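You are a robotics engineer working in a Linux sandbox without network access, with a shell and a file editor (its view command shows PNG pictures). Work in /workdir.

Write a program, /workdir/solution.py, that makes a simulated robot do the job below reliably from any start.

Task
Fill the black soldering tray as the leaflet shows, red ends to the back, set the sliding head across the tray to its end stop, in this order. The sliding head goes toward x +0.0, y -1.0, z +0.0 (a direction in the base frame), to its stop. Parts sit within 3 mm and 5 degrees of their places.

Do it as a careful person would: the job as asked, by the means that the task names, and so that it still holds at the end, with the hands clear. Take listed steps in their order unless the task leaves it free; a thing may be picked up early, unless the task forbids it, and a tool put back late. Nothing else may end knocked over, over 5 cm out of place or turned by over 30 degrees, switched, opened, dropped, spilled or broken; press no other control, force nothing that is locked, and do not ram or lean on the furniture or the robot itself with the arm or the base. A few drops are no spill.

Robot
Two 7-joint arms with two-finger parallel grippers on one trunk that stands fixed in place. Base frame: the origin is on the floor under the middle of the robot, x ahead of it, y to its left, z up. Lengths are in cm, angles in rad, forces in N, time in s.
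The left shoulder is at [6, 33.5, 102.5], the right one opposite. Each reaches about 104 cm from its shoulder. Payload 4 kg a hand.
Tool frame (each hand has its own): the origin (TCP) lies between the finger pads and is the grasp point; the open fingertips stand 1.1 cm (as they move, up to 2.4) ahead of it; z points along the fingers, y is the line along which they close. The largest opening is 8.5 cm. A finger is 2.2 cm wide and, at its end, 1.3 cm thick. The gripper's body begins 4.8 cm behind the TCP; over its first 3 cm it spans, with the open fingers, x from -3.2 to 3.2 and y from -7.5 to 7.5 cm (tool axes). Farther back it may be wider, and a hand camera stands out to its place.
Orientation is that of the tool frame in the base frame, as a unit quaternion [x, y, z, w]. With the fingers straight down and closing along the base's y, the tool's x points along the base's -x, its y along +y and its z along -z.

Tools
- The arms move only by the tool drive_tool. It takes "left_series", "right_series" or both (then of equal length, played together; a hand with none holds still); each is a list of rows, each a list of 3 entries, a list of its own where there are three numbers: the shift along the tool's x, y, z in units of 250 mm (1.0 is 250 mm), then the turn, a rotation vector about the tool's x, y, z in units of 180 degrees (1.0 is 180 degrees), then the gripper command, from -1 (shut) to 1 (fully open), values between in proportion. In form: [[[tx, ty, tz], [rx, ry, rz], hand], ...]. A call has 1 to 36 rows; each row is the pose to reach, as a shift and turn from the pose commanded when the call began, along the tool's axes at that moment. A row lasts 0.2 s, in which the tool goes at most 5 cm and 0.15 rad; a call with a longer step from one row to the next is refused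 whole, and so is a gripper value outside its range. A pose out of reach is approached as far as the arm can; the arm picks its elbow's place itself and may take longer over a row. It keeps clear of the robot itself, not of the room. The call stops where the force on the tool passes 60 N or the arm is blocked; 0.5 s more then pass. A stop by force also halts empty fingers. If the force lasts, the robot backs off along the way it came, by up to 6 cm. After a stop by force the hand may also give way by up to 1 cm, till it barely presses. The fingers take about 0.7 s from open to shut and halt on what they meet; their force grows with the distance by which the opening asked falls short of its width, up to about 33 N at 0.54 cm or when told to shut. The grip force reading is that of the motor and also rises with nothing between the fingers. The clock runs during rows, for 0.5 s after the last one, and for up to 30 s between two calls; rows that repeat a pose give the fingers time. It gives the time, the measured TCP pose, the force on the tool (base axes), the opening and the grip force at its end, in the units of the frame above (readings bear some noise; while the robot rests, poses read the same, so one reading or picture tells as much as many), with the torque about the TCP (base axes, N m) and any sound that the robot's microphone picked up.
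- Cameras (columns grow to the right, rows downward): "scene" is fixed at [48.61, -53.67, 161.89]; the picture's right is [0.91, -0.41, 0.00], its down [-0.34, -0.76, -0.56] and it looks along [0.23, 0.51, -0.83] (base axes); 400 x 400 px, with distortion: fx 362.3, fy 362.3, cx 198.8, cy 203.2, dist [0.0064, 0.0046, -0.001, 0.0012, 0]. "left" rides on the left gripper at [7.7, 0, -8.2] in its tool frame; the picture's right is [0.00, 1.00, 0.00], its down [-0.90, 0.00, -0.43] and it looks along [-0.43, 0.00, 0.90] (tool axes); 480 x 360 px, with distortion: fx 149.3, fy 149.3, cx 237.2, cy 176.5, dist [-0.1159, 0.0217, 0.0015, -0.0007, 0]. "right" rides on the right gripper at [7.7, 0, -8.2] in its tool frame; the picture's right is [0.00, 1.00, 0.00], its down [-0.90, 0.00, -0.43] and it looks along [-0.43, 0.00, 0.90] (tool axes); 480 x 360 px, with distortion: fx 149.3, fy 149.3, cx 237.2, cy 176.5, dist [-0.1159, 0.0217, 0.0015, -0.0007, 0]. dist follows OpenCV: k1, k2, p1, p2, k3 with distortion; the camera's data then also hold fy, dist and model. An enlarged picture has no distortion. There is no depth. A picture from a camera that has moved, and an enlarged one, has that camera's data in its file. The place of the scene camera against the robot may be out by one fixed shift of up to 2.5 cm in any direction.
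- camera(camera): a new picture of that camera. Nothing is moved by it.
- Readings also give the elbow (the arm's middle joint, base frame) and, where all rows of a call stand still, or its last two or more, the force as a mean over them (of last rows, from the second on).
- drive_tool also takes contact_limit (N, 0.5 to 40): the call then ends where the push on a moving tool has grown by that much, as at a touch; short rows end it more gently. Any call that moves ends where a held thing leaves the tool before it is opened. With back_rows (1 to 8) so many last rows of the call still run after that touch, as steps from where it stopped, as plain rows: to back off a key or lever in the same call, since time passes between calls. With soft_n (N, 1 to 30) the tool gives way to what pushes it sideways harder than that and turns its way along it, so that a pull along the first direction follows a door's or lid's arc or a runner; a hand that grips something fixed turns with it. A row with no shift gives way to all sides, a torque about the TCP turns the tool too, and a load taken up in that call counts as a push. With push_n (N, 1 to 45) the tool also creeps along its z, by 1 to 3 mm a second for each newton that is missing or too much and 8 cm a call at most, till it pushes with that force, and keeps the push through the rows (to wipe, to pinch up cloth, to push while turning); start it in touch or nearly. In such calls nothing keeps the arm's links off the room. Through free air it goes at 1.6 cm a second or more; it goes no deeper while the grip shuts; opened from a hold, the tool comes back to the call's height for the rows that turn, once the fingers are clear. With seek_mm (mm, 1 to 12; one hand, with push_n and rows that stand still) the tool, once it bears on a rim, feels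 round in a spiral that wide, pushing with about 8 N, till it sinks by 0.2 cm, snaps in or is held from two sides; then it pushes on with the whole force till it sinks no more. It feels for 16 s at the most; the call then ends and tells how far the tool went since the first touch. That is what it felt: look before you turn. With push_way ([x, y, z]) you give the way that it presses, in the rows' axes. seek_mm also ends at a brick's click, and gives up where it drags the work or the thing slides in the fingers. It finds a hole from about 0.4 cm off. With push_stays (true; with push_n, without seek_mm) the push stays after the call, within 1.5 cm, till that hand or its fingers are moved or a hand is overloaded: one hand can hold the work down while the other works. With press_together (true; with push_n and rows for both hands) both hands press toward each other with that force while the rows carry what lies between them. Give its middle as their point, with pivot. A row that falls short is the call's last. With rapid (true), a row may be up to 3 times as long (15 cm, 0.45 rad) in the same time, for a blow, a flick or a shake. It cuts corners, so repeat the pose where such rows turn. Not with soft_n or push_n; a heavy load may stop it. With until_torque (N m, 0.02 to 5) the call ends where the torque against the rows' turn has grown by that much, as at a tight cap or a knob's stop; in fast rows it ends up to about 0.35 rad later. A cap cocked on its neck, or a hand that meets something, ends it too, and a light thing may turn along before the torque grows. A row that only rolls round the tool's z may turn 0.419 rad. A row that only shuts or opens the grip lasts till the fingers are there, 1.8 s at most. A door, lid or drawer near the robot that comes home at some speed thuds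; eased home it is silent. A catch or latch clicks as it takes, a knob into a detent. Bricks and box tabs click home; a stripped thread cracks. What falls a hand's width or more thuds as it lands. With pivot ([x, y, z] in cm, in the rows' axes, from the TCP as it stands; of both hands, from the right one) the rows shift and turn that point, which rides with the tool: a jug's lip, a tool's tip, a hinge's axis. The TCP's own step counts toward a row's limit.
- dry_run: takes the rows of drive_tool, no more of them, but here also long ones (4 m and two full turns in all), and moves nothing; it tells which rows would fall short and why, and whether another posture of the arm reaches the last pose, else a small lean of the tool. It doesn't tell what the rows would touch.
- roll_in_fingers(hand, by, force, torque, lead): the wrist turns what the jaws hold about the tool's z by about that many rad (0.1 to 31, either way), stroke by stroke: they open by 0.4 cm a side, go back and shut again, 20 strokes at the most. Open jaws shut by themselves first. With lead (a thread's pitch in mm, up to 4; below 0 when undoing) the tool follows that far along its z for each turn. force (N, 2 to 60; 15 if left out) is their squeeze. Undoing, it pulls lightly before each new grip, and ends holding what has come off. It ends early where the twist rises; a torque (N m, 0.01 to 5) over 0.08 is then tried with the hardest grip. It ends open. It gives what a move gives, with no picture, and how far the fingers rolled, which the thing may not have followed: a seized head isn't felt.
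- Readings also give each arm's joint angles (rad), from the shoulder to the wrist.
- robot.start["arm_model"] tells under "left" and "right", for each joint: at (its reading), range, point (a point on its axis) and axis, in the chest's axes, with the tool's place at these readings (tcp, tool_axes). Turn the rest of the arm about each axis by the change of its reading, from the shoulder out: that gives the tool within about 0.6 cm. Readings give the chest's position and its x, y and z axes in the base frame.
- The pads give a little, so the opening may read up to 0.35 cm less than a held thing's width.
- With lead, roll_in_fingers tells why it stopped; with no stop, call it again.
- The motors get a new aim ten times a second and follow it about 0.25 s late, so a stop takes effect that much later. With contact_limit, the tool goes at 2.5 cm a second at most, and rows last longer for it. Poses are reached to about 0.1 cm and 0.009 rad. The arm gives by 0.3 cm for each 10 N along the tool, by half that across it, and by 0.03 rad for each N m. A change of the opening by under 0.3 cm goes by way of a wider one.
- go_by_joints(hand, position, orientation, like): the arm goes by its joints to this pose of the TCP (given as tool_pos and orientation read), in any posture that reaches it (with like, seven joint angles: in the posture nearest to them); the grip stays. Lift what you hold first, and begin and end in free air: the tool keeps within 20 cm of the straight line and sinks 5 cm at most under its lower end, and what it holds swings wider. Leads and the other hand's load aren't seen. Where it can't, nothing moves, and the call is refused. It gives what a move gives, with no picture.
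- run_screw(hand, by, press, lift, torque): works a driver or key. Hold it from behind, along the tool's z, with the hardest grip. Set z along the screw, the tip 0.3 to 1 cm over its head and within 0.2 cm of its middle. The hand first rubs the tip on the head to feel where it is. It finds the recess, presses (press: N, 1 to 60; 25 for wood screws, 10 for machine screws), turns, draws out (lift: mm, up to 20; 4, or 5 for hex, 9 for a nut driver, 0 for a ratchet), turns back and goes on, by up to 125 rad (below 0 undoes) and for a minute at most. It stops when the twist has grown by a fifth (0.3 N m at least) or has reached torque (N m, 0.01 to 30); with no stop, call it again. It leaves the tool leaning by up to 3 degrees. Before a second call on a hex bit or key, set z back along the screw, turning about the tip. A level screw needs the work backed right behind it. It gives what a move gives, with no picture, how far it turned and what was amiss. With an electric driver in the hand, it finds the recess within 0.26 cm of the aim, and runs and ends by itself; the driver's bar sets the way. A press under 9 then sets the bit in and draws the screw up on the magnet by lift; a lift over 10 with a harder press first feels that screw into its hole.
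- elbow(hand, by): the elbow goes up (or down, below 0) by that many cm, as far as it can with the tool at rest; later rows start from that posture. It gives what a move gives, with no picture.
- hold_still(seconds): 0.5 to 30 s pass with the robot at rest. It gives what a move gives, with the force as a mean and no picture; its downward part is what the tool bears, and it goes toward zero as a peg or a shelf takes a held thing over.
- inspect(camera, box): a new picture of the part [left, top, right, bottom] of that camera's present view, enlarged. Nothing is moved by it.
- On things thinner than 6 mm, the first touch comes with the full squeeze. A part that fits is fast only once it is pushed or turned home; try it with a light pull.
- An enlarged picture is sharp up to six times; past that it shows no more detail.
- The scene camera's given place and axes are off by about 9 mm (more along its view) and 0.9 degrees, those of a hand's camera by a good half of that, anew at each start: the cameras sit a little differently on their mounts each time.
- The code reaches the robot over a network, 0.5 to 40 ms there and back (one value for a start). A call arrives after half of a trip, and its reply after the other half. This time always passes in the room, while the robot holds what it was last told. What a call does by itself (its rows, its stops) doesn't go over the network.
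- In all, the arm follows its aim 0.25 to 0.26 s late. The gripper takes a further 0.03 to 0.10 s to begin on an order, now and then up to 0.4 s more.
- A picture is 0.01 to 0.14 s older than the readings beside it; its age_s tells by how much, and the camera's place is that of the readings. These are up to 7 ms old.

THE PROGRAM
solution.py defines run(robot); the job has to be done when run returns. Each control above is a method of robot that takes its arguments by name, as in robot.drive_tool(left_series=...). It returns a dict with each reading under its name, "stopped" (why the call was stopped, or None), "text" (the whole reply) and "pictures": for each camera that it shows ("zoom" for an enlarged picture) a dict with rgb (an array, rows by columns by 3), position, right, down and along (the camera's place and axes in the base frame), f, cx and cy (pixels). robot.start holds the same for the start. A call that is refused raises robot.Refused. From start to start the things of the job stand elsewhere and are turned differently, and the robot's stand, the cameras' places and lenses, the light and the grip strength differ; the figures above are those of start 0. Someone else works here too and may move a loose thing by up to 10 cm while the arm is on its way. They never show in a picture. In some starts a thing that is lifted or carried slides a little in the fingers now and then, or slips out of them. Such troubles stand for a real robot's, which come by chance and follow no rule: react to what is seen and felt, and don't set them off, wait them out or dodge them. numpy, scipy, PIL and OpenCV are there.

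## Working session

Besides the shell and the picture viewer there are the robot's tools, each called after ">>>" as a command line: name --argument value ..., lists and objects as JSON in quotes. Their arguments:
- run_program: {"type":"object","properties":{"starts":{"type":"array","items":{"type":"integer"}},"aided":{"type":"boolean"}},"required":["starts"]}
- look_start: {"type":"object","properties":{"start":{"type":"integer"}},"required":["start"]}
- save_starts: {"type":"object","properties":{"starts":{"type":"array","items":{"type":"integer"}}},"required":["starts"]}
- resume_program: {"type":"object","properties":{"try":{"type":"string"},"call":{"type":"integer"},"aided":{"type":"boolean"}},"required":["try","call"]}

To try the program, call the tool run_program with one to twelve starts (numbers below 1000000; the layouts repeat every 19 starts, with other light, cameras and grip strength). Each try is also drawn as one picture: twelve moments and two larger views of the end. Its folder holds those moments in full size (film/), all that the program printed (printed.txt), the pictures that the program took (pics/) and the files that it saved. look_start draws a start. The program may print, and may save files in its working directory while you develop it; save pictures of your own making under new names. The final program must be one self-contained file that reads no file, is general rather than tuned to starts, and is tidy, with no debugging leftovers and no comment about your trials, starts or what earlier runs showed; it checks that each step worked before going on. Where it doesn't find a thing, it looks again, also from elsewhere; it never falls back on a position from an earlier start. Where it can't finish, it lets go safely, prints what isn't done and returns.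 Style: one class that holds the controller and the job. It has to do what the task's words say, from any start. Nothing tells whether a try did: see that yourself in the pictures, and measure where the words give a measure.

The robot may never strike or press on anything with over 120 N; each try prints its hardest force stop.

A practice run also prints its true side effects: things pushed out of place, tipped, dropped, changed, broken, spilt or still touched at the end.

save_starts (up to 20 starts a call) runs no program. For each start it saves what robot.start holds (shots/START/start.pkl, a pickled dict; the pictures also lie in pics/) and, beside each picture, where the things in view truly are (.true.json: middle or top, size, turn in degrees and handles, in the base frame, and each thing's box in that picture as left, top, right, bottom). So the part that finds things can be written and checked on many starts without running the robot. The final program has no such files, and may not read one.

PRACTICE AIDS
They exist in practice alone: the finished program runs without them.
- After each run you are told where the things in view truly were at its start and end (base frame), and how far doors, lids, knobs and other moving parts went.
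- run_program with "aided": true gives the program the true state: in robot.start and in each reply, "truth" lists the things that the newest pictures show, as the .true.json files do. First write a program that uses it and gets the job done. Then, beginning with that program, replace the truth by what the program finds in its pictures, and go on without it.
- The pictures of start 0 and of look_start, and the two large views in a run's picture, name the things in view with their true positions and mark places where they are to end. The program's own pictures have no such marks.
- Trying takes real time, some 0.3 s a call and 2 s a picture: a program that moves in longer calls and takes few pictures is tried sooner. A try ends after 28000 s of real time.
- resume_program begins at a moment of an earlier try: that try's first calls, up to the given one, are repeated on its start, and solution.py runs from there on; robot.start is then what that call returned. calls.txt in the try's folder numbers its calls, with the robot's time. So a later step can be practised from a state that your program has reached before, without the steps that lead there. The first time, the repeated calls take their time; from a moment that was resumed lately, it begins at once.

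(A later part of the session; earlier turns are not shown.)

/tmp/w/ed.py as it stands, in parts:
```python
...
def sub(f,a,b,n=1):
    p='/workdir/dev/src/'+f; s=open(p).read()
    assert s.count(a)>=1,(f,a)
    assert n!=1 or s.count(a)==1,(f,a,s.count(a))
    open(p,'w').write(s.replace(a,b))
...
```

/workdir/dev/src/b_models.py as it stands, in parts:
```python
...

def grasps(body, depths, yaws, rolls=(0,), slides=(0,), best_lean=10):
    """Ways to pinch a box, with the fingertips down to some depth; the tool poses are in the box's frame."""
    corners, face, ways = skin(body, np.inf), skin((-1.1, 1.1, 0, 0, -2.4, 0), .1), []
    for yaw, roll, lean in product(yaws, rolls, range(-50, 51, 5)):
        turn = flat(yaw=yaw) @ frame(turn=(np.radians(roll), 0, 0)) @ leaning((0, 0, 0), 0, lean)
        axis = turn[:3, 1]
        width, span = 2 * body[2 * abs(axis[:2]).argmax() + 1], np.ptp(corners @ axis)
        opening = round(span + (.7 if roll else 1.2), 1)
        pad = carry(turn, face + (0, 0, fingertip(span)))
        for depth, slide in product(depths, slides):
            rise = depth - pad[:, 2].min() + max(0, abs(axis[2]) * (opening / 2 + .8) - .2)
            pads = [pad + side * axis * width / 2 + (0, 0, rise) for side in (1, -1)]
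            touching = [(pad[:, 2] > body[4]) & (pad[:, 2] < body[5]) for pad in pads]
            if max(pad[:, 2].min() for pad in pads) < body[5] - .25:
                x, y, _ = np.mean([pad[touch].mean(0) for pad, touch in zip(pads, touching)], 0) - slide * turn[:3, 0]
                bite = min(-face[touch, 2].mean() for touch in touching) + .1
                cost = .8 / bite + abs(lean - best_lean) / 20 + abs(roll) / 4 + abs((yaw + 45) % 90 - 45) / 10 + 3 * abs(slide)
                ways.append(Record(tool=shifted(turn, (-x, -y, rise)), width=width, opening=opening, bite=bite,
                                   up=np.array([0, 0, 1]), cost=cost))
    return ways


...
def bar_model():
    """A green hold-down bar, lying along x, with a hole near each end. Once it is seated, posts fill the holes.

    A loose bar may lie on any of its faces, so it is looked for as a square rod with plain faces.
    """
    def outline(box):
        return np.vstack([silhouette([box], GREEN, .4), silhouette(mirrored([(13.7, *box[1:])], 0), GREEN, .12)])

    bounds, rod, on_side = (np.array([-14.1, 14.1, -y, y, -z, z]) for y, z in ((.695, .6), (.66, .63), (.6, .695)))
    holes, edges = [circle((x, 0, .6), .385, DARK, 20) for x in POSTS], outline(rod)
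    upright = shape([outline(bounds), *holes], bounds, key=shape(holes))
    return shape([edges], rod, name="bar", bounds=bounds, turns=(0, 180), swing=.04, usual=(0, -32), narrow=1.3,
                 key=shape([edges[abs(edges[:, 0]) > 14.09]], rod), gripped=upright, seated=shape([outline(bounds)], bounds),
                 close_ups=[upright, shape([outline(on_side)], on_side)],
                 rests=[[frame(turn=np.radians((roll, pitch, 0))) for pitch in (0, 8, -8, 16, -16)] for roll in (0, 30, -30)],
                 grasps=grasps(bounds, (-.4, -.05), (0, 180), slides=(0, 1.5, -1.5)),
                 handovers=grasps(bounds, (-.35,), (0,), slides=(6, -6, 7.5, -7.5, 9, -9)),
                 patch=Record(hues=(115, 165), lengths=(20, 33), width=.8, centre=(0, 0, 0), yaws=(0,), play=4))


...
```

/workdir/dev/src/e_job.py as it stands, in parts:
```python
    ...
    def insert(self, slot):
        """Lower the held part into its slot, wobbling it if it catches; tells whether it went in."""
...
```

```bash
cd /workdir/dev; cat src/c_vision.py; cat t_bars.py t_chaos.py t_full.py tail.py; cat /tmp/w/b6.py
```

```text
# ---------------------------------------------------------------- pictures

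def pixels(view, points):
    seen = carry(view.world, points)
    return view.centre + view.focus * seen[..., :2] / seen[..., 2:].clip(min=.1)


def on_level(view, spots, height):
    """Where the lines of sight through some pixels meet a level plane."""
    rays = np.c_[(np.atleast_2d(spots) - view.centre) / view.focus, np.ones(len(np.atleast_2d(spots)))]
    rays = rays @ view.world[:3, :3]
    return view.eye + rays * (height - view.eye[2]) / rays[:, 2:].clip(max=-1e-3)


def shades(view, spots):
    """The log colours at some rows of pixels."""
    spots = spots.astype(np.float32)
    return cv2.remap(view.image, spots[..., 0], spots[..., 1], cv2.INTER_LINEAR, borderMode=cv2.BORDER_REPLICATE)


def in_sight(view, points, screens=()):
    spots = pixels(view, points)
    seen = ((spots > 3) & (spots < np.array(view.image.shape[1::-1]) - 4)).all(1)
    for pose, boxes in [*view.screens, *screens]:
        seen &= ~crosses(carry(inv(pose), view.eye), carry(inv(pose), points), boxes)
    return seen


def shown_edges(view, model, pose, screens=()):
    """The edge samples of a model that a view should show, and their normals in the picture."""
    eye, edges = carry(inv(pose), view.eye), model.edges
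    rays = unit(eye - edges[:, :3])
    facing, beyond = (rays * edges[:, 6:9]).sum(1), (rays * np.cross(edges[:, 3:6], edges[:, 6:9])).sum(1)
    spaced = np.arange(len(edges)) * .618 % 1 < 1.2 * np.hypot(facing, beyond)
    edges = edges[np.where(edges[:, 12], (facing > 0) & (beyond <= 0), facing > model.least_facing) & spaced]
    edges = edges[in_sight(view, carry(pose, edges[:, :3]), screens)]
    points, tangents, normals = edges[:, :3], edges[:, 3:6], edges[:, 6:9]
    beside = points + .02 * np.cross(tangents, normals)
    inner = (edges[:, 12] > 0) & crosses(eye, 2 * beside - eye, model.boxes)
    edges = edges[~inner & ~crosses(eye, points + .02 * normals, model.boxes)]
    along = unit(pixels(view, carry(pose, edges[:, :3] + .01 * edges[:, 3:6])) - pixels(view, carry(pose, edges[:, :3])))
    return edges, np.c_[-along[:, 1], along[:, 0]]


def scale(view, points):
    """Pixels per cm at some points."""
    return view.focus / np.median(carry(view.world, points)[:, 2])


def sweep(view, model, poses, reach, step, screens=(), ways=((1, 0, 0), (0, 1, 0))):
    """The best of some poses, each tried with shifts along some ways, and its score."""
    steps = np.arange(-round(reach / step), round(reach / step) + 1) * step
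    shifts = np.array(list(product(steps, repeat=len(ways)))) @ np.array(ways)
    best = (poses[0], -1)
    for pose in poses:
        edges, normals = shown_edges(view, model, pose, screens)
        if len(edges) < 8:
            continue
        points = carry(pose, edges[:, :3])
        spots = pixels(view, points[:, None] + shifts)
        across = normals[:, None] * max(1, .7 * step * scale(view, points))
        contrast = (shades(view, spots - across) - shades(view, spots + across)) @ edges[:, 9:12, None]
        scores = np.tanh(contrast[..., 0] / .4).mean(0) - .01 * norm(shifts, axis=1) / reach
        if scores.max() > best[1]:
            best = (shifted(pose, shifts[scores.argmax()]), scores.max())
    return best


def find_edges(view, model, pose, reach, screens):
    """Where the picture shows each edge sample, searched along its normal."""
    edges, normals = shown_edges(view, model, pose, screens)
    if len(edges) == 0:
        return Record(view=view, points=edges[:, :3], spots=normals, normals=normals, count=0, slack=1)
    points = carry(pose, edges[:, :3])
    spots, density = pixels(view, points), scale(view, points)
    reach = max(2, reach * density)
    offsets = np.arange(-reach - 2, reach + 2.25, .5)
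    lines = spots[:, None] + offsets[:, None] * normals[:, None]
    along = 1.5 * normals[:, None, ::-1] * (1, -1)
    profile = sum(shades(view, lines + k * along) for k in (-1, 0, 1)) / 3
    rows, offsets = np.arange(len(edges)), offsets[2:-2]
    contrast = ((profile[:, :-4] - profile[:, 4:]) @ edges[:, 9:12, None])[..., 0]
    chosen = (contrast * np.exp(-.5 * (offsets / reach) ** 2) * (abs(offsets) <= reach)).argmax(1)

    # Blur shifts an edge of the log picture toward its dark side, so it is placed by the plain values.
    slope = np.exp(profile[:, :-4]) - np.exp(profile[:, 4:])
    slope = (slope @ unit(slope[rows, chosen])[..., None])[..., 0]
    peak = (slope * (abs(offsets - offsets[chosen, None]) <= 1.5)).argmax(1).clip(1, len(offsets) - 2)
    before, top, after = (slope[rows, peak + k] for k in (-1, 0, 1))
    found = (contrast[rows, chosen] > .06) & (top >= before) & (top >= after)
    offset = offsets[peak] + .5 * ((before - after) / (2 * (before - 2 * top + after) - 1e-9)).clip(-1, 1)
    return Record(view=view, points=edges[found, :3], spots=(spots + offset[:, None] * normals)[found],
                  normals=normals[found], count=len(edges), slack=max(1, .035 * density))


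def fit(views, model, pose, spread, reaches=(.4, .25, .12, .06), screens=()):
    """Fit a model to the edges in some views; gives its pose and the share of its edges that were found.

    The spread tells how far (cm, rad) each of its six freedoms is likely to be from the given pose.
    """
    first, stiffness = pose, 1 / np.array(spread, float) ** 2
    for reach in reaches:
        finds = [find_edges(view, model, pose, reach, screens) for view in views]
        if sum(len(find.points) for find in finds) < 8:
            return first, 0.0

        def misses(at):
            return np.concatenate([((pixels(f.view, carry(at, f.points)) - f.spots) * f.normals).sum(1) / f.slack
                                   for f in finds])

        for _ in range(4):
            miss = misses(pose)
            slopes = np.stack([(misses(pose @ frame(e[:3], e[3:])) - miss) / 1e-4 for e in 1e-4 * np.eye(6)], 1)
            weights = 1 / (1 + (miss / max(.5, 1.5 * np.median(abs(miss)))) ** 2)
            step = -np.linalg.solve(slopes.T @ (slopes * weights[:, None]) + np.diag(stiffness),
                                    slopes.T @ (weights * miss) + stiffness * twist(inv(first) @ pose))
            pose = pose @ frame(step[:3], step[3:])
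    return pose, (abs(miss) < 1).sum() / sum(find.count for find in finds)


def coloured(view, hues, saturation):
    """Which pixels of a view lie within some range of hues."""
    hue, vividness, brightness = np.moveaxis(view.hsv, 2, 0)
    return ((2. * hue - hues[0]) % 360 <= hues[1] - hues[0]) & (vividness > saturation) & (brightness > 40)


def densest(values, span):
    """Which of some values lie in the stretch of a given length that holds most of them."""
    ordered = np.sort(values)
    low = ordered[(np.searchsorted(ordered, ordered + span) - np.arange(len(ordered))).argmax()]
    return (values >= low) & (values <= low + span)


def stripes(points, length):
    """Split some points on a level into straight stripes, which may touch or cross."""
    for _ in range(3):
        if len(points) > 200:
            turned = (carry(flat(yaw=yaw), points) for yaw in range(180))
            along, across, _ = max(turned, key=lambda turned: densest(turned[:, 1], 1.3).sum()).T
            inside = abs(across - np.median(across[densest(across, 1.3)])) < 1
            inside[inside] = densest(along[inside], length)
            yield points[inside]
            points = points[~inside]


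def patches(view, patch, height, screens=()):
    """The middles and directions of the spots in a view that have a certain colour and size."""
    _, labels, sizes, _ = cv2.connectedComponentsWithStats(coloured(view, patch.hues, 50).astype(np.uint8))
    spots = [on_level(view, np.argwhere(labels == label)[:, ::-1], height)
             for label in np.flatnonzero(sizes[1:, cv2.CC_STAT_AREA] > 30) + 1]
    if patch.play and spots:
        points = np.vstack(spots)
        spots = stripes(points[in_sight(view, points, screens)], patch.lengths[1] - 1)
    for points in spots:
        middle, sides, yaw = cv2.minAreaRect(points[:, :2].astype(np.float32))
        if patch.lengths[0] < max(sides) < patch.lengths[1] and min(sides) > patch.width:
            yield np.r_[middle, height], yaw + 90 * (sides[1] > sides[0])


def locate(view, model, guesses, reach, spread, screens=(), **options):
    """The pose near one of some guesses that suits a view best, and how well it does."""
    pose, _ = sweep(view, model, guesses, reach, .1, screens, **options)
    pose, quality = fit([view], model, pose, spread, (.3, .2, .12, .06), screens)
    if model.key and len(shown_edges(view, model.key, pose, screens)[0]) > 12:
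        if fit([view], model.key, pose, (.02, .02, .02, .01, .01, .01), (.06,), screens)[1] < .5:
            quality /= 2
    return pose, quality


def identify(view, model, place, yaw):
    """The pose of the part whose coloured patch is seen at some place, and how well it suits the view."""
    rises = (-1.2, 0, 1.2) if model.bounds[1] > 1 else (0,)
    places = [on_level(view, pixels(view, place), place[2] + rise)[0] for rise in rises]
    slides = np.arange(-model.patch.play, model.patch.play + .1, .8)
    best = (None, -1)
    for rests in model.rests:
        guesses = [flat(place, yaw + turn) @ rest @ frame(np.subtract((slide, 0, 0), model.patch.centre))
                   for place, turn, rest, slide in product(places, model.patch.yaws, rests, slides)]
        best = max(best, locate(view, model, guesses, .4, (.8, .8, .8, .1, .1, .2)), key=lambda find: find[1])
        if best[1] > .82:
            return best
    return polish(view, model, *best) if best[1] > .45 else best


def polish(view, model, pose, quality):
    """Try a doubtful pose a little nearer, farther and otherwise tilted, for as long as that helps."""
    for _ in range(3):
        ray = unit(view.eye - pose[:3, 3])
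        guesses = [shifted(pose, ray * nearer) @ tilt for nearer, tilt in product((0, -.6, .6), sum(tilts(0, 8), []))]
        better, fitting = locate(view, model, guesses, .3, (.8, .8, .8, .15, .15, .2))
        if fitting < quality + .03:
            break
        pose, quality = better, fitting
    return pose, quality


def meeting_point(views, places):
    """Where the lines of sight from several views to some places come closest."""
    rays = [unit(place - view.eye) for view, place in zip(views, places)]
    weights = [np.eye(3) - .97 * np.outer(ray, ray) for ray in rays]
    return np.linalg.solve(sum(weights), sum(weight @ place for weight, place in zip(weights, places)))


def displaced(view, shift):
    """A view in which everything is taken to lie off by some shift."""
    return Record(**vars(view) | {"world": view.world @ frame(shift), "eye": view.eye - shift})


def reconcile(views, model, place):
    """The pose of a small part near some place that suits several views best, and how well it does."""
    def search(pose, step):
        return [sweep(view, model, [pose], 1.2, step, ways=view.world[:2, :3]) for view in views]

    guesses = [flat(place, yaw) @ rest for yaw, rest in product(model.patch.yaws, sum(model.rests, []))]
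    guesses.sort(key=lambda guess: -sum(score for _, score in search(guess, .15)))
    best = (frame(place), 0)
    for pose in guesses[:30]:
        for reaches in ((.3, .2), (.2, .12), (.12, .06)):
            places = [found[:3, 3] for found, _ in search(pose, .08)]
            middle = meeting_point(views, places)
            aligned = [displaced(view, seen - middle) for view, seen in zip(views, places)]
            pose, _ = fit(aligned, model, shifted(pose, middle - pose[:3, 3]), (.3, .3, .3, .2, .2, .2), reaches)
        quality = np.mean([locate(view, model, [pose], .5, (.3, .3, .3, .03, .03, .03))[1] for view in views])
        best = max(best, (pose, quality), key=lambda find: find[1])
    return best
class Chaos(Dev):
    drops=0
    def fill_all(s,model):
        if model is BAR: super().fill_all(model)
    def slide_head(s): pass
    def fill(s,slot):
        if not hasattr(s,'rng'): s.rng=np.random.default_rng(int(abs(s.robot.start['left_tool_pos'][0]*1000+s.robot.start['left_tool_pos'][1]*77777)))
        s.drops=0; s.surveys=0; s.over=0
        return super().fill(slot)
    def survey(s,model,variant):
        s.surveys+=1
        if s.surveys>12: raise SystemExit
        super().survey(model,variant)
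        log('# TRUTH',[(t['centre'],t.get('yaw'),t.get('tilt')) for t in s.robot.truth or [] if 'bar' in t['name']])
    def hand_over(s,slot):
        s.over=1; log('# HANDOVER',s.hand); super().hand_over(slot)
    def command(s,control,**k):
        key=f'{s.hand}_series'
        if s.drops<4 and s.held and s.held.width>1.3 and not getattr(s,'over',0) and control=='drive_tool' and len(k[key])>8 and len(k)==1:
            rows=k[key]; n=len(rows); i=int(s.rng.integers(n//2,n)); g=2*(s.held.width+1.2)/8.5-1
            rows=rows[:i]+[[*rows[min(i+m,n-1)][:2],g] for m in range(2)]; rows=rows[:36]
            s.drops+=1; log('# CHAOS drop',s.held.model.name,i,n)
            super().command(control,**{key:rows})
            super().command(control,**{key:[[[0,0,0],[0,0,0],g]]*2})
            return super().command(control,**{key:[[[0,0,0],[0,0,0],-1]]})
        return super().command(control,**k)
def run(robot):
    try: Chaos(Spy(robot)).run()
    except SystemExit: print('stopped')
class Chaos(Dev):
    P=dict(panel=.7,link=.8,bar=.9)
    def fill(s,slot):
        if not hasattr(s,'rng'): s.rng=np.random.default_rng(int(abs(s.robot.start['left_tool_pos'][0]*1000+s.robot.start['left_tool_pos'][1]*77777))); s.seen=set()
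        s.armed=id(slot) not in s.seen and s.rng.random()<s.P[slot.model.name]; s.seen.add(id(slot))
        return super().fill(slot)
    def command(s,control,**k):
        key=f'{s.hand}_series'
        if getattr(s,'armed',0) and s.held and control=='drive_tool' and len(k[key])>3 and (len(k)==1 and s.rng.random()<.85 or k.get('contact_limit')==4):
            rows=k[key]; n=len(rows); i=int(s.rng.integers(1,n)); g=2*(s.held.width+1.2)/8.5-1
            rows=rows[:i]+[[*rows[min(i+m,n-1)][:2],g] for m in range(2)]; rows=rows[:36]
            s.armed=False; log('# CHAOS drop',s.held.model.name,i,n)
            super().command(control,**{key:rows})
            super().command(control,**{key:[[[0,0,0],[0,0,0],g]]*2})
            return super().command(control,**{key:[[[0,0,0],[0,0,0],-1]]})
        return super().command(control,**k)
def run(robot):
    j=Chaos(Spy(robot))
    j.run()
def run(robot):
    Dev(Spy(robot)).run()

import pickle as _pickle
_log=open('log.txt','w',buffering=1)
def log(*a): print(*a,file=_log)
np.set_printoptions(suppress=True,precision=3,linewidth=190)
class Spy:
    def __init__(s,robot):
        s.robot=robot; s.start=robot.start; s.Refused=robot.Refused; s.n=0; s.truth=None; s.t=0
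    def __getattr__(s,name):
        f=getattr(s.robot,name)
        def g(**k):
            try: r=f(**k)
            except s.Refused as e:
                log('REFUSED',name,e); raise
            s.n+=1; s.last=r; s.t=r.get('time',s.t)
            if r.get('truth') is not None: s.truth=r['truth']
            if name not in('inspect','camera'):
                h='left' if 'left_series' in k or k.get('hand')=='left' else 'right'
                o={a:b for a,b in k.items() if 'series' not in a and a not in('hand','position','orientation','like')}
                if h+'_tool_pos' in r:
                    log(f"  [{s.n}] t={r['time']:.1f} {name[:5]} {h[0]} n={len(k.get(h+'_series',[]))} p={r[h+'_tool_pos']} F={r[h+'_ft_force']} w={r[h+'_gripper_width']} g={r[h+'_grasp_force']} q={np.round(r[h+'_joint angles'],1).tolist()} {o or ''} {(r['stopped'] or '')[:100]}")
                t=r['text']
                extra=[l for l in t.split('\n') if not any(l.startswith(p) for p in ('time','left_','right_','chest','left joints allow','right joints allow','stops so far'))]
                if extra and any(x.strip() for x in extra) and 'changed by as much' not in t: log('     TEXT',' | '.join(extra)[:400])
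            return r
        return g
class Dev(TrayJob):
    k=0
    def note(s,*a): log('#',*[round(float(x),3) if isinstance(x,(float,np.floating)) else x for x in a])
    def look(s,point,radius):
        v=super().look(point,radius); s.k+=1; v.k=s.k; hand=s.hand
        pic=s.robot.last['pictures']['zoom']
        import sys
        who=sys._getframe(1).f_code.co_name; who2=sys._getframe(2).f_code.co_name
        _pickle.dump(dict(pic=pic,tool=v.tool,mount=s.mount[hand],opening=s.opening(),hand=hand,tray=s.tray,truth=s.robot.truth,who=who,who2=who2,point=point,filled=[x.filled for x in s.slots],hold=None if not s.held else (s.held.model.name,s.held.hold)),open(f'v{s.k:03d}.pkl','wb'))
        log(f'  [{s.robot.n}] look {s.k} {who} {hand} {np.round(point,1)} r={radius:.1f}')
        if s.robot.truth and who in('sight','look_at_slot','put_aside'):
            near=[t for t in s.robot.truth if 'yaw' in t and any(n in t['name'] for n in('solar','link','bar'))]
            if near:
                t=min(near,key=lambda t:norm(np.array(t['centre'])-point)); log('   truth',t['name'][-5:],t['centre'],t['yaw'],t['tilt'])
        return v
    def fill(s,slot):
        pass
        s.save(); log('# FILL',s.slots.index(slot) if 0 else [x is slot for x in s.slots].index(True),slot.model.name,'call',s.robot.n,'t',s.robot.t)
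        return super().fill(slot)
    def save(s):
        d={k:getattr(s,k) for k in('mount','tool','averaged','asked','hand','tray','ground','failed')}
        d['filled']=[x.filled for x in s.slots]
        for k in('loose','vacated'): d[k]=[(p.model.name,p.pose) for p in getattr(s,k)]
        d['lens']={h:{k:(v if k!='rgb' else v[:,:,:1]*0) for k,v in s.lens[h].items()} for h in HANDS}
        _pickle.dump(d,open(f'state{s.robot.n}.pkl','wb'))
    @classmethod
    def resume(cls,robot,f):
        d=_pickle.load(open(f,'rb')); n=int(f.split('state')[-1][:-4])
        spy=Spy(robot); spy.n=n; spy.start=dict(robot.start,pictures=d['lens']); s=cls(spy)
        M=dict(panel=PANEL,link=LINK,bar=BAR)
        for k in('mount','tool','averaged','asked','hand','tray','ground','failed'): setattr(s,k,d[k])
        for k in('loose','vacated'): setattr(s,k,[Record(model=M[a],pose=b,examined=False) for a,b in d[k]])
        for x,y in zip(s.slots,d['filled']): x.filled=y
        return s
exec(open('/workdir/dev/lib.py').read())
def job():
    st={f'{h}_tool_pos':[46,35*SIDE[h],105] for h in HANDS}|{f'{h}_orientation':[1,0,0,0] for h in HANDS}|{f'{h}_gripper_width':1.4 for h in HANDS}|{'pictures':{h:None for h in HANDS}}
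    j=TrayJob(Record(start=st)); j.tray=flat((70.5,-2,76.38)); j.asked={h:0 for h in HANDS}
    for s in j.slots[:12]: s.filled=True
    return j
def A(a):
    giver,lean,k=a; j=job(); taker='left' if giver=='right' else 'right'; slot=j.slots[k]
    g=min([g for g in BAR.grasps if g.tool[0,0]>0],key=lambda g:abs(np.degrees(np.arcsin(g.tool[0,2]))-lean)+g.cost/100)
    hold=inv(g.tool); roll=SIDE[giver]*np.pi/4; T=j.tray@frame((-4,-6,4.8),(-roll,0,0))@inv(hold); bar=T@hold@frame(turn=(2*roll,0,0)); j.hand=taker
    def cost(grasp):
        tool=bar@grasp.tool; apart=gap(carry(inv(T)@tool,gripper_skin(3.2)),gripper_boxes(3.2))
        suits=j.placing(taker,tool,slot,inv(grasp.tool),grasp.width,2) is not None
        return grasp.cost+20*(not suits)+100*(apart<1.8 or not reaches(taker,tool))
    t0=time.process_time(); b=min(BAR.handovers,key=cost)
    return f'{giver} lean {lean} slot {k}: stretch {stretch(giver,T):.0f} room {j.room(T,CLUTTER):.1f} cost {cost(b):.1f} slide {b.tool[0,3]:.1f} lean {np.degrees(np.arcsin(b.tool[0,2])):.0f} t {time.process_time()-t0:.1f}'
def B(a):
    x,y,yw,k=a; j=job(); slot=j.slots[k]; part=Record(model=BAR,pose=j.tray@flat((x,y,BENCH+.6),yw),examined=False); j.loose=[part]
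    p=j.plan(slot,[part])
    if not p: return f'{a} no plan'
    j.hand=p.hand; j.tool[p.hand]=shifted(part.pose@p.grasp.tool,p.way); j.held=Record(model=BAR,hold=inv(p.grasp.tool),width=1.4)
    t=j.placing(p.hand,j.here(),slot,j.held.hold,1.4)
    if t is None: return f'{a} no placing'
    t0=time.process_time()
    try: R=j.route(shifted(j.tray@t@inv(j.held.hold),j.ABOVE))
    except Mishap as e: return f'{a} {e}'
    P=np.array([j.on_tray(r) for r in R]); return f'{a} ok minx {P[:,0].min():.0f} maxz {P[:,2].max():.0f} t {time.process_time()-t0:.1f}'
from multiprocessing import Pool
with Pool(2) as p:
    print('\n'.join(p.map(A,list(product(HANDS,(-40,-15,10,30,50),(12,13))))))
    print('\n'.join(p.map(B,list(product((5,-6),(34,41),(0,-30),(12,))))))
```

```bash
cd /workdir/dev; cat > /tmp/w/e1.py <<'E'
import sys
sys.path.insert(0,'/tmp/w'); from ed import *
sub('a_geometry.py','def grasps(body, depths, yaws, rolls=(0,), slides=(0,), best_lean=10):','def grasps(body, depths, yaws, rolls=(0,), slides=(0,), best_lean=10, least_lean=-50):')
sub('a_geometry.py','product(yaws, rolls, range(-50, 51, 5))','product(yaws, rolls, range(least_lean, 51, 5))')
sub('b_models.py','grasps=grasps(bounds, (-.4, -.05), (0, 180), slides=(0, 1.5, -1.5)),','grasps=grasps(bounds, (-.4, -.05), (0, 180), slides=(0, 1.5, -1.5), least_lean=-10),')
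E
cat /tmp/w/ed.py; python3 /tmp/w/e1.py; sed -i 's/(-40,-15,10,30,50)/(-10,0,10,30,50)/' /tmp/w/b6.py; time python3 /tmp/w/b6.py
```

```text
import sys
def sub(f,a,b,n=1):
    p='/workdir/dev/src/'+f; s=open(p).read()
    assert s.count(a)>=1,(f,a)
    assert n!=1 or s.count(a)==1,(f,a,s.count(a))
    open(p,'w').write(s.replace(a,b))
def between(f,a,b,new):
    p='/workdir/dev/src/'+f; s=open(p).read()
    i=s.index(a); j=s.index(b,i) if b else len(s)
    open(p,'w').write(s[:i]+new+s[j:])
left lean -10 slot 12: stretch 69 room 1.8 cost 19.7 slide -6.2 lean 10 t 3.1
left lean -10 slot 13: stretch 69 room 1.8 cost 19.7 slide 5.6 lean 10 t 3.8
left lean 0 slot 12: stretch 63 room 1.7 cost 19.7 slide -6.2 lean 10 t 2.9
left lean 0 slot 13: stretch 63 room 1.7 cost 19.7 slide 5.6 lean 10 t 3.6
left lean 10 slot 12: stretch 58 room 1.8 cost 19.7 slide -6.2 lean 10 t 2.8
left lean 10 slot 13: stretch 58 room 1.8 cost 19.7 slide 5.6 lean 10 t 3.6
left lean 30 slot 12: stretch 49 room 1.8 cost 20.3 slide 6.1 lean -5 t 2.8
left lean 30 slot 13: stretch 49 room 1.8 cost 19.7 slide 5.6 lean 10 t 3.6
left lean 50 slot 12: stretch 45 room 1.8 cost 20.3 slide 6.1 lean -5 t 2.8
left lean 50 slot 13: stretch 45 room 1.8 cost 19.7 slide 5.6 lean 10 t 3.6
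right lean -10 slot 12: stretch 66 room 1.8 cost 19.7 slide -6.2 lean 10 t 2.3
right lean -10 slot 13: stretch 66 room 1.8 cost 19.7 slide 5.6 lean 10 t 3.2
right lean 0 slot 12: stretch 61 room 1.7 cost 19.7 slide -6.2 lean 10 t 2.3
right lean 0 slot 13: stretch 61 room 1.7 cost 19.7 slide 5.6 lean 10 t 3.2
right lean 10 slot 12: stretch 55 room 1.8 cost 19.7 slide -6.2 lean 10 t 2.4
right lean 10 slot 13: stretch 55 room 1.8 cost 19.7 slide 5.6 lean 10 t 3.2
right lean 30 slot 12: stretch 45 room 1.8 cost 24.2 slide -7.7 lean 10 t 2.2
right lean 30 slot 13: stretch 45 room 1.8 cost 19.7 slide 5.6 lean 10 t 3.2
right lean 50 slot 12: stretch 38 room 1.8 cost 25.3 slide 5.8 lean 30 t 2.3
right lean 50 slot 13: stretch 38 room 1.8 cost 19.7 slide 5.6 lean 10 t 3.2
(5, 34, 0, 12) ok minx -10 maxz 7 t 7.7
(5, 34, -30, 12) ok minx -10 maxz 7 t 4.4
(5, 41, 0, 12) ok minx -10 maxz 7 t 6.1
(5, 41, -30, 12) ok minx -10 maxz 7 t 4.8
(-6, 34, 0, 12) ok minx -13 maxz 7 t 5.9
(-6, 34, -30, 12) ok minx -10 maxz 7 t 3.9
(-6, 41, 0, 12) ok minx -13 maxz 7 t 4.1
(-6, 41, -30, 12) ok minx -10 maxz 7 t 4.7Traceback (most recent call last):
  File "/tmp/w/e1.py", line 3, in <module>
    sub('a_geometry.py','def grasps(body, depths, yaws, rolls=(0,), slides=(0,), best_lean=10):','def grasps(body, depths, yaws, rolls=(0,), slides=(0,), best_lean=10, least_lean=-50):')
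    ~~~^^^^^^^^^^^^^^^^^^^^^^^^^^^^^^^^^^^^^^^^^^^^^^^^^^^^^^^^^^^^^^^^^^^^^^^^^^^^^^^^^^^^^^^^^^^^^^^^^^^^^^^^^^^^^^^^^^^^^^^^^^^^^^^^^^^^^^^^^^^^^^^^^^^^^^^^^^^^^^^^^^^^^^^^^^^^^^^^^^^
  File "/tmp/w/ed.py", line 4, in sub
    assert s.count(a)>=1,(f,a)
           ^^^^^^^^^^^^^
AssertionError: ('a_geometry.py', 'def grasps(body, depths, yaws, rolls=(0,), slides=(0,), best_lean=10):')

real	1m10.165s
user	1m45.101s
sys	0m5.327s
```

```bash
cd /workdir/dev; sed -i "s/a_geometry.py/b_models.py/" /tmp/w/e1.py; python3 /tmp/w/e1.py; grep -n least_lean src/*; ./build.sh t_bars.py; cat lg4.sh lg3.sh
```

```text
src/b_models.py:67:def grasps(body, depths, yaws, rolls=(0,), slides=(0,), best_lean=10, least_lean=-50):
src/b_models.py:70:    for yaw, roll, lean in product(yaws, rolls, range(least_lean, 51, 5)):
src/b_models.py:312:                 grasps=grasps(bounds, (-.4, -.05), (0, 180), slides=(0, 1.5, -1.5), least_lean=-10),
1573 solution.py
#!/bin/bash
grep -E '^# (FILL|PLAN|CHAOS|MISHAP|INSERT|ASIDE|TRUTH|HANDOVER|identify)|REFUSED' /workdir/runs/$1/log.txt | sed -E 's/([0-9]\.[0-9])[0-9]+/\1/g; s/  */ /g; s/\[ /[/g; s/ att .*//' | cut -c1-130
#!/bin/bash
# lg3.sh RUN [FROM] [TO]: key events only; plain slots are left out
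sed -n "/${2:-FILL}/,${3:-\$}p" /workdir/runs/$1/log.txt | grep -E '^# (FILL|PLAN|CHAOS|MISHAP|INSERT|ASIDE|EXAMINE|SEATED|HEAD|resight|wide)|REFUSED|NOT DONE' | python3 -c "
import sys,re
blocks=[[]]
for l in sys.stdin:
    l=re.sub(r'\s+',' ',l.strip('# \n')).replace('[ ','['); w=l.split()
    if w[0]=='SEATED' and float(w[2])>.6 and float(w[3])<.3: continue
    if w[0]=='INSERT' and float(w[5])<.2 and (float(w[3])==0 or w[1]=='bar'): continue
    if w[0]=='wide' and float(w[2])>.75: continue
    l=re.sub(r'(\d\.\d)\d+',r'\1',l) if w[0] in('PLAN','ASIDE','EXAMINE') else re.sub(r'(\d\.\d\d)\d+',r'\1',l)
    if w[0]=='PLAN': l=l[:l.rindex('[')]
    if w[0] in('FILL','HEAD') : blocks.append([])
    blocks[-1].append(l)
for b in blocks:
    if len(b)>2 or any('NOT' in x or 'MISHAP' in x for x in b): print('\n  '.join(b))
"
```

>>> run_program --starts '[1,8,3,6]' --aided true

```text
start 1: the program ran to its end; ended at 1260 s after 505 calls; force stops 0; side effects: none; picture: runs/042_start1/film.png
truly, at the start (base frame, cm): red-ended solar panel middle [57.5, 29.0, 75.5], turned 179.0 degrees; red-ended solar panel middle [57.5, 22.3, 75.5], turned -179.0 degrees; red-ended solar panel middle [57.4, 15.6, 75.5], turned 0.0 degrees; red-ended solar panel middle [57.3, 8.9, 75.5], turned 178.0 degrees; red-ended solar panel middle [57.3, 2.2, 75.5], turned -2.0 degrees; red-ended solar panel middle [57.2, -4.5, 75.5], turned 179.0 degrees; red-ended solar panel middle [57.1, -11.2, 75.5], turned 177.0 degrees; red-ended solar panel middle [57.0, -17.9, 75.5], turned -1.0 degrees; copper link middle [64.9, 31.8, 74.7], turned -13.0 degrees; copper link middle [68.4, 31.8, 74.7], turned -23.0 degrees; copper link middle [72.9, 33.5, 74.7], turned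 -14.0 degrees; copper link middle [88.3, 27.8, 74.7], turned -17.0 degrees; hold-down bar middle [72.2, -31.2, 74.6], turned -2.0 degrees; hold-down bar middle [70.7, -37.6, 74.6], turned -11.0 degrees; sliding head middle [76.1, 21.0, 85.6], slid to 0.0 (shut 0.0, open 41.0); long panel board middle [57.3, 5.6, 74.7], turned -91.0 degrees
truly, at the end (base frame, cm): red-ended solar panel middle [57.5, 29.0, 75.5], turned 179.0 degrees; red-ended solar panel middle [57.5, 22.3, 75.5], turned -179.0 degrees; red-ended solar panel middle [57.4, 15.6, 75.5], turned 0.0 degrees; red-ended solar panel middle [57.3, 8.9, 75.5], turned 178.0 degrees; red-ended solar panel middle [57.3, 2.2, 75.5], turned -2.0 degrees; red-ended solar panel middle [57.2, -4.5, 75.5], turned 179.0 degrees; red-ended solar panel middle [57.1, -11.2, 75.5], turned 177.0 degrees; red-ended solar panel middle [57.0, -17.9, 75.5], turned -1.0 degrees; copper link middle [64.9, 31.8, 74.7], turned -13.0 degrees; copper link middle [68.4, 31.8, 74.7], turned -23.0 degrees; copper link middle [72.9, 33.5, 74.7], turned -14.0 degrees; copper link middle [88.3, 27.8, 74.7], turned -17.0 degrees; hold-down bar middle [73.3, -9.3, 76.9], turned 83.0 degrees; hold-down bar middle [71.7, -10.3, 77.2], turned 84.0 degrees; sliding head middle [76.1, 21.0, 85.6], slid to 0.0 (shut 0.0, open 41.0); red test lead middle [59.5, 47.8, 74.3]
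truly, parts that move: sliding head slides from 0 (shut) to 410 (open) mm: 0 at the start, 0 to 0 on the way, 0 at the end
stopped

start 8: the program ran to its end; ended at 308 s after 118 calls; force stops 0; side effects: none; picture: runs/042_start8/film.png
truly, at the start (base frame, cm): red-ended solar panel middle [57.6, 26.8, 75.5], turned 177.0 degrees; red-ended solar panel middle [57.3, 20.1, 75.5], turned 179.0 degrees; red-ended solar panel middle [57.0, 13.4, 75.5], turned -2.0 degrees; red-ended solar panel middle [56.7, 6.7, 75.5], turned 176.0 degrees; red-ended solar panel middle [56.4, 0.0, 75.5], turned -4.0 degrees; red-ended solar panel middle [56.1, -6.6, 75.5], turned 177.0 degrees; red-ended solar panel middle [55.7, -13.3, 75.5], turned 175.0 degrees; red-ended solar panel middle [55.4, -20.0, 75.5], turned -3.0 degrees; copper link middle [63.8, 31.8, 74.7], turned 25.0 degrees; copper link middle [77.1, 35.8, 74.7], turned 5.0 degrees; copper link middle [72.2, 33.6, 74.7], turned -2.0 degrees; copper link middle [73.9, 29.5, 74.7], turned -1.0 degrees; hold-down bar middle [65.2, -29.1, 74.6], turned 7.0 degrees; hold-down bar middle [74.2, -39.7, 74.6], turned 3.0 degrees; sliding head middle [76.1, 21.0, 85.6], slid to 0.0 (shut 0.0, open 41.0); long panel board middle [56.5, 3.4, 74.7], turned -93.0 degrees
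truly, at the end (base frame, cm): red-ended solar panel middle [57.6, 26.8, 75.5], turned 177.0 degrees; red-ended solar panel middle [57.3, 20.1, 75.5], turned 179.0 degrees; red-ended solar panel middle [57.0, 13.4, 75.5], turned -2.0 degrees; red-ended solar panel middle [56.7, 6.7, 75.5], turned 176.0 degrees; red-ended solar panel middle [56.4, 0.0, 75.5], turned -4.0 degrees; red-ended solar panel middle [56.1, -6.6, 75.5], turned 177.0 degrees; red-ended solar panel middle [55.7, -13.3, 75.5], turned 175.0 degrees; red-ended solar panel middle [55.4, -20.0, 75.5], turned -3.0 degrees; copper link middle [63.8, 31.8, 74.7], turned 25.0 degrees; copper link middle [77.1, 35.8, 74.7], turned 5.0 degrees; copper link middle [72.2, 33.6, 74.7], turned -2.0 degrees; copper link middle [73.9, 29.5, 74.7], turned -1.0 degrees; hold-down bar middle [73.7, -1.9, 76.8], turned -90.0 degrees; hold-down bar middle [67.3, -2.1, 76.8], turned 90.0 degrees; sliding head middle [76.1, 21.0, 85.6], slid to 0.0 (shut 0.0, open 41.0); long panel board middle [56.5, 3.4, 74.7], turned -93.0 degrees
truly, parts that move: sliding head slides from 0 (shut) to 410 (open) mm: 0 at the start, 0 to 0 on the way, 0 at the end
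Done: the tray is filled and the head stands at its stop.

start 3: the program ran to its end; ended at 536 s after 204 calls; force stops 0; side effects: none; picture: runs/042_start3/film.png
truly, at the start (base frame, cm): red-ended solar panel middle [54.2, 28.4, 75.5], turned -178.0 degrees; red-ended solar panel middle [54.4, 21.7, 75.5], turned -176.0 degrees; red-ended solar panel middle [54.7, 15.0, 75.5], turned 3.0 degrees; red-ended solar panel middle [54.9, 8.3, 75.5], turned -179.0 degrees; red-ended solar panel middle [55.2, 1.6, 75.5], turned 1.0 degrees; red-ended solar panel middle [55.4, -5.1, 75.5], turned -178.0 degrees; red-ended solar panel middle [55.6, -11.8, 75.5], turned -180.0 degrees; red-ended solar panel middle [55.9, -18.5, 75.5], turned 2.0 degrees; copper link middle [72.2, 36.9, 74.7], turned -15.0 degrees; copper link middle [63.2, 32.2, 74.7], turned -3.0 degrees; copper link middle [76.0, 31.1, 74.7], turned -32.0 degrees; copper link middle [81.2, 34.5, 74.7], turned -29.0 degrees; hold-down bar middle [74.5, -31.5, 74.6], turned -1.0 degrees; hold-down bar middle [70.3, -38.1, 74.6], turned -13.0 degrees; sliding head middle [76.1, 21.0, 85.6], slid to 0.0 (shut 0.0, open 41.0); long panel board middle [55.0, 5.0, 74.7], turned -88.0 degrees
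truly, at the end (base frame, cm): red-ended solar panel middle [54.2, 28.4, 75.5], turned -178.0 degrees; red-ended solar panel middle [54.4, 21.7, 75.5], turned -176.0 degrees; red-ended solar panel middle [54.7, 15.0, 75.5], turned 3.0 degrees; red-ended solar panel middle [54.9, 8.3, 75.5], turned -179.0 degrees; red-ended solar panel middle [55.1, 1.6, 75.5], turned 1.0 degrees; red-ended solar panel middle [55.0, -5.1, 75.5], turned -178.0 degrees; red-ended solar panel middle [56.5, -11.9, 75.5], turned 180.0 degrees; red-ended solar panel middle [55.7, -16.5, 75.5], turned -26.0 degrees; copper link middle [72.2, 36.9, 74.7], turned -15.0 degrees; copper link middle [63.2, 32.2, 74.7], turned -3.0 degrees; copper link middle [76.0, 31.1, 74.7], turned -32.0 degrees; copper link middle [81.2, 34.5, 74.7], turned -29.0 degrees; hold-down bar middle [73.7, -2.0, 76.8], turned 90.0 degrees; hold-down bar middle [67.4, -1.9, 76.8], turned -90.0 degrees; sliding head middle [76.1, 21.0, 85.6], slid to 0.0 (shut 0.0, open 41.0); long panel board middle [55.0, 5.0, 74.7], turned -88.0 degrees
truly, parts that move: sliding head slides from 0 (shut) to 410 (open) mm: 0 at the start, 0 to 0 on the way, 0 at the end
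Done: the tray is filled and the head stands at its stop.

start 6: the program ran to its end; ended at 610 s after 225 calls; force stops 0; side effects: none; picture: runs/042_start6/film.png
truly, at the start (base frame, cm): red-ended solar panel middle [55.1, 23.9, 75.5], turned 179.0 degrees; red-ended solar panel middle [55.0, 17.2, 75.5], turned -179.0 degrees; red-ended solar panel middle [54.9, 10.5, 75.5], turned 0.0 degrees; red-ended solar panel middle [54.8, 3.8, 75.5], turned 178.0 degrees; red-ended solar panel middle [54.7, -2.9, 75.5], turned -2.0 degrees; red-ended solar panel middle [54.6, -9.6, 75.5], turned 179.0 degrees; red-ended solar panel middle [54.5, -16.3, 75.5], turned 177.0 degrees; red-ended solar panel middle [54.5, -23.0, 75.5], turned -1.0 degrees; copper link middle [61.0, 28.5, 74.7], turned 9.0 degrees; copper link middle [67.6, 34.0, 74.7], turned 6.0 degrees; copper link middle [71.9, 36.0, 74.7], turned 1.0 degrees; hold-down bar middle [73.8, -29.8, 74.6], turned 1.0 degrees; hold-down bar middle [67.7, -39.2, 74.6], turned -3.0 degrees; sliding head middle [76.1, 21.0, 85.6], slid to 0.0 (shut 0.0, open 41.0); long panel board middle [54.8, 0.4, 74.7], turned -91.0 degrees; red test lead middle [59.5, 47.8, 74.3]
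truly, at the end (base frame, cm): red-ended solar panel middle [55.1, 23.9, 75.5], turned 179.0 degrees; red-ended solar panel middle [55.0, 17.2, 75.5], turned -179.0 degrees; red-ended solar panel middle [54.9, 10.5, 75.5], turned 0.0 degrees; red-ended solar panel middle [54.8, 3.8, 75.5], turned 178.0 degrees; red-ended solar panel middle [54.7, -2.9, 75.5], turned -2.0 degrees; red-ended solar panel middle [54.6, -9.6, 75.5], turned 179.0 degrees; red-ended solar panel middle [54.5, -16.3, 75.5], turned 177.0 degrees; red-ended solar panel middle [54.5, -23.0, 75.5], turned -1.0 degrees; copper link middle [61.0, 28.5, 74.7], turned 9.0 degrees; copper link middle [67.6, 34.0, 74.7], turned 6.0 degrees; copper link middle [71.9, 36.0, 74.7], turned 1.0 degrees; hold-down bar middle [60.0, -5.2, 74.9], turned 84.0 degrees; hold-down bar middle [73.7, -2.1, 76.8], turned 90.0 degrees; sliding head middle [76.1, 21.0, 85.6], slid to -0.0 (shut 0.0, open 41.0); red test lead middle [59.5, 47.8, 74.3]; new brush middle [62.5, -48.0, 76.3], turned -90.0 degrees
truly, parts that move: sliding head slides from 0 (shut) to 410 (open) mm: 0 at the start, 0 to 0 on the way, -0 at the end
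Not done: a bar would not go into its place. Parts not in place: panel, panel, panel, panel, panel, panel, panel, panel, link, link, link, link, bar. The head is not at its stop.
```

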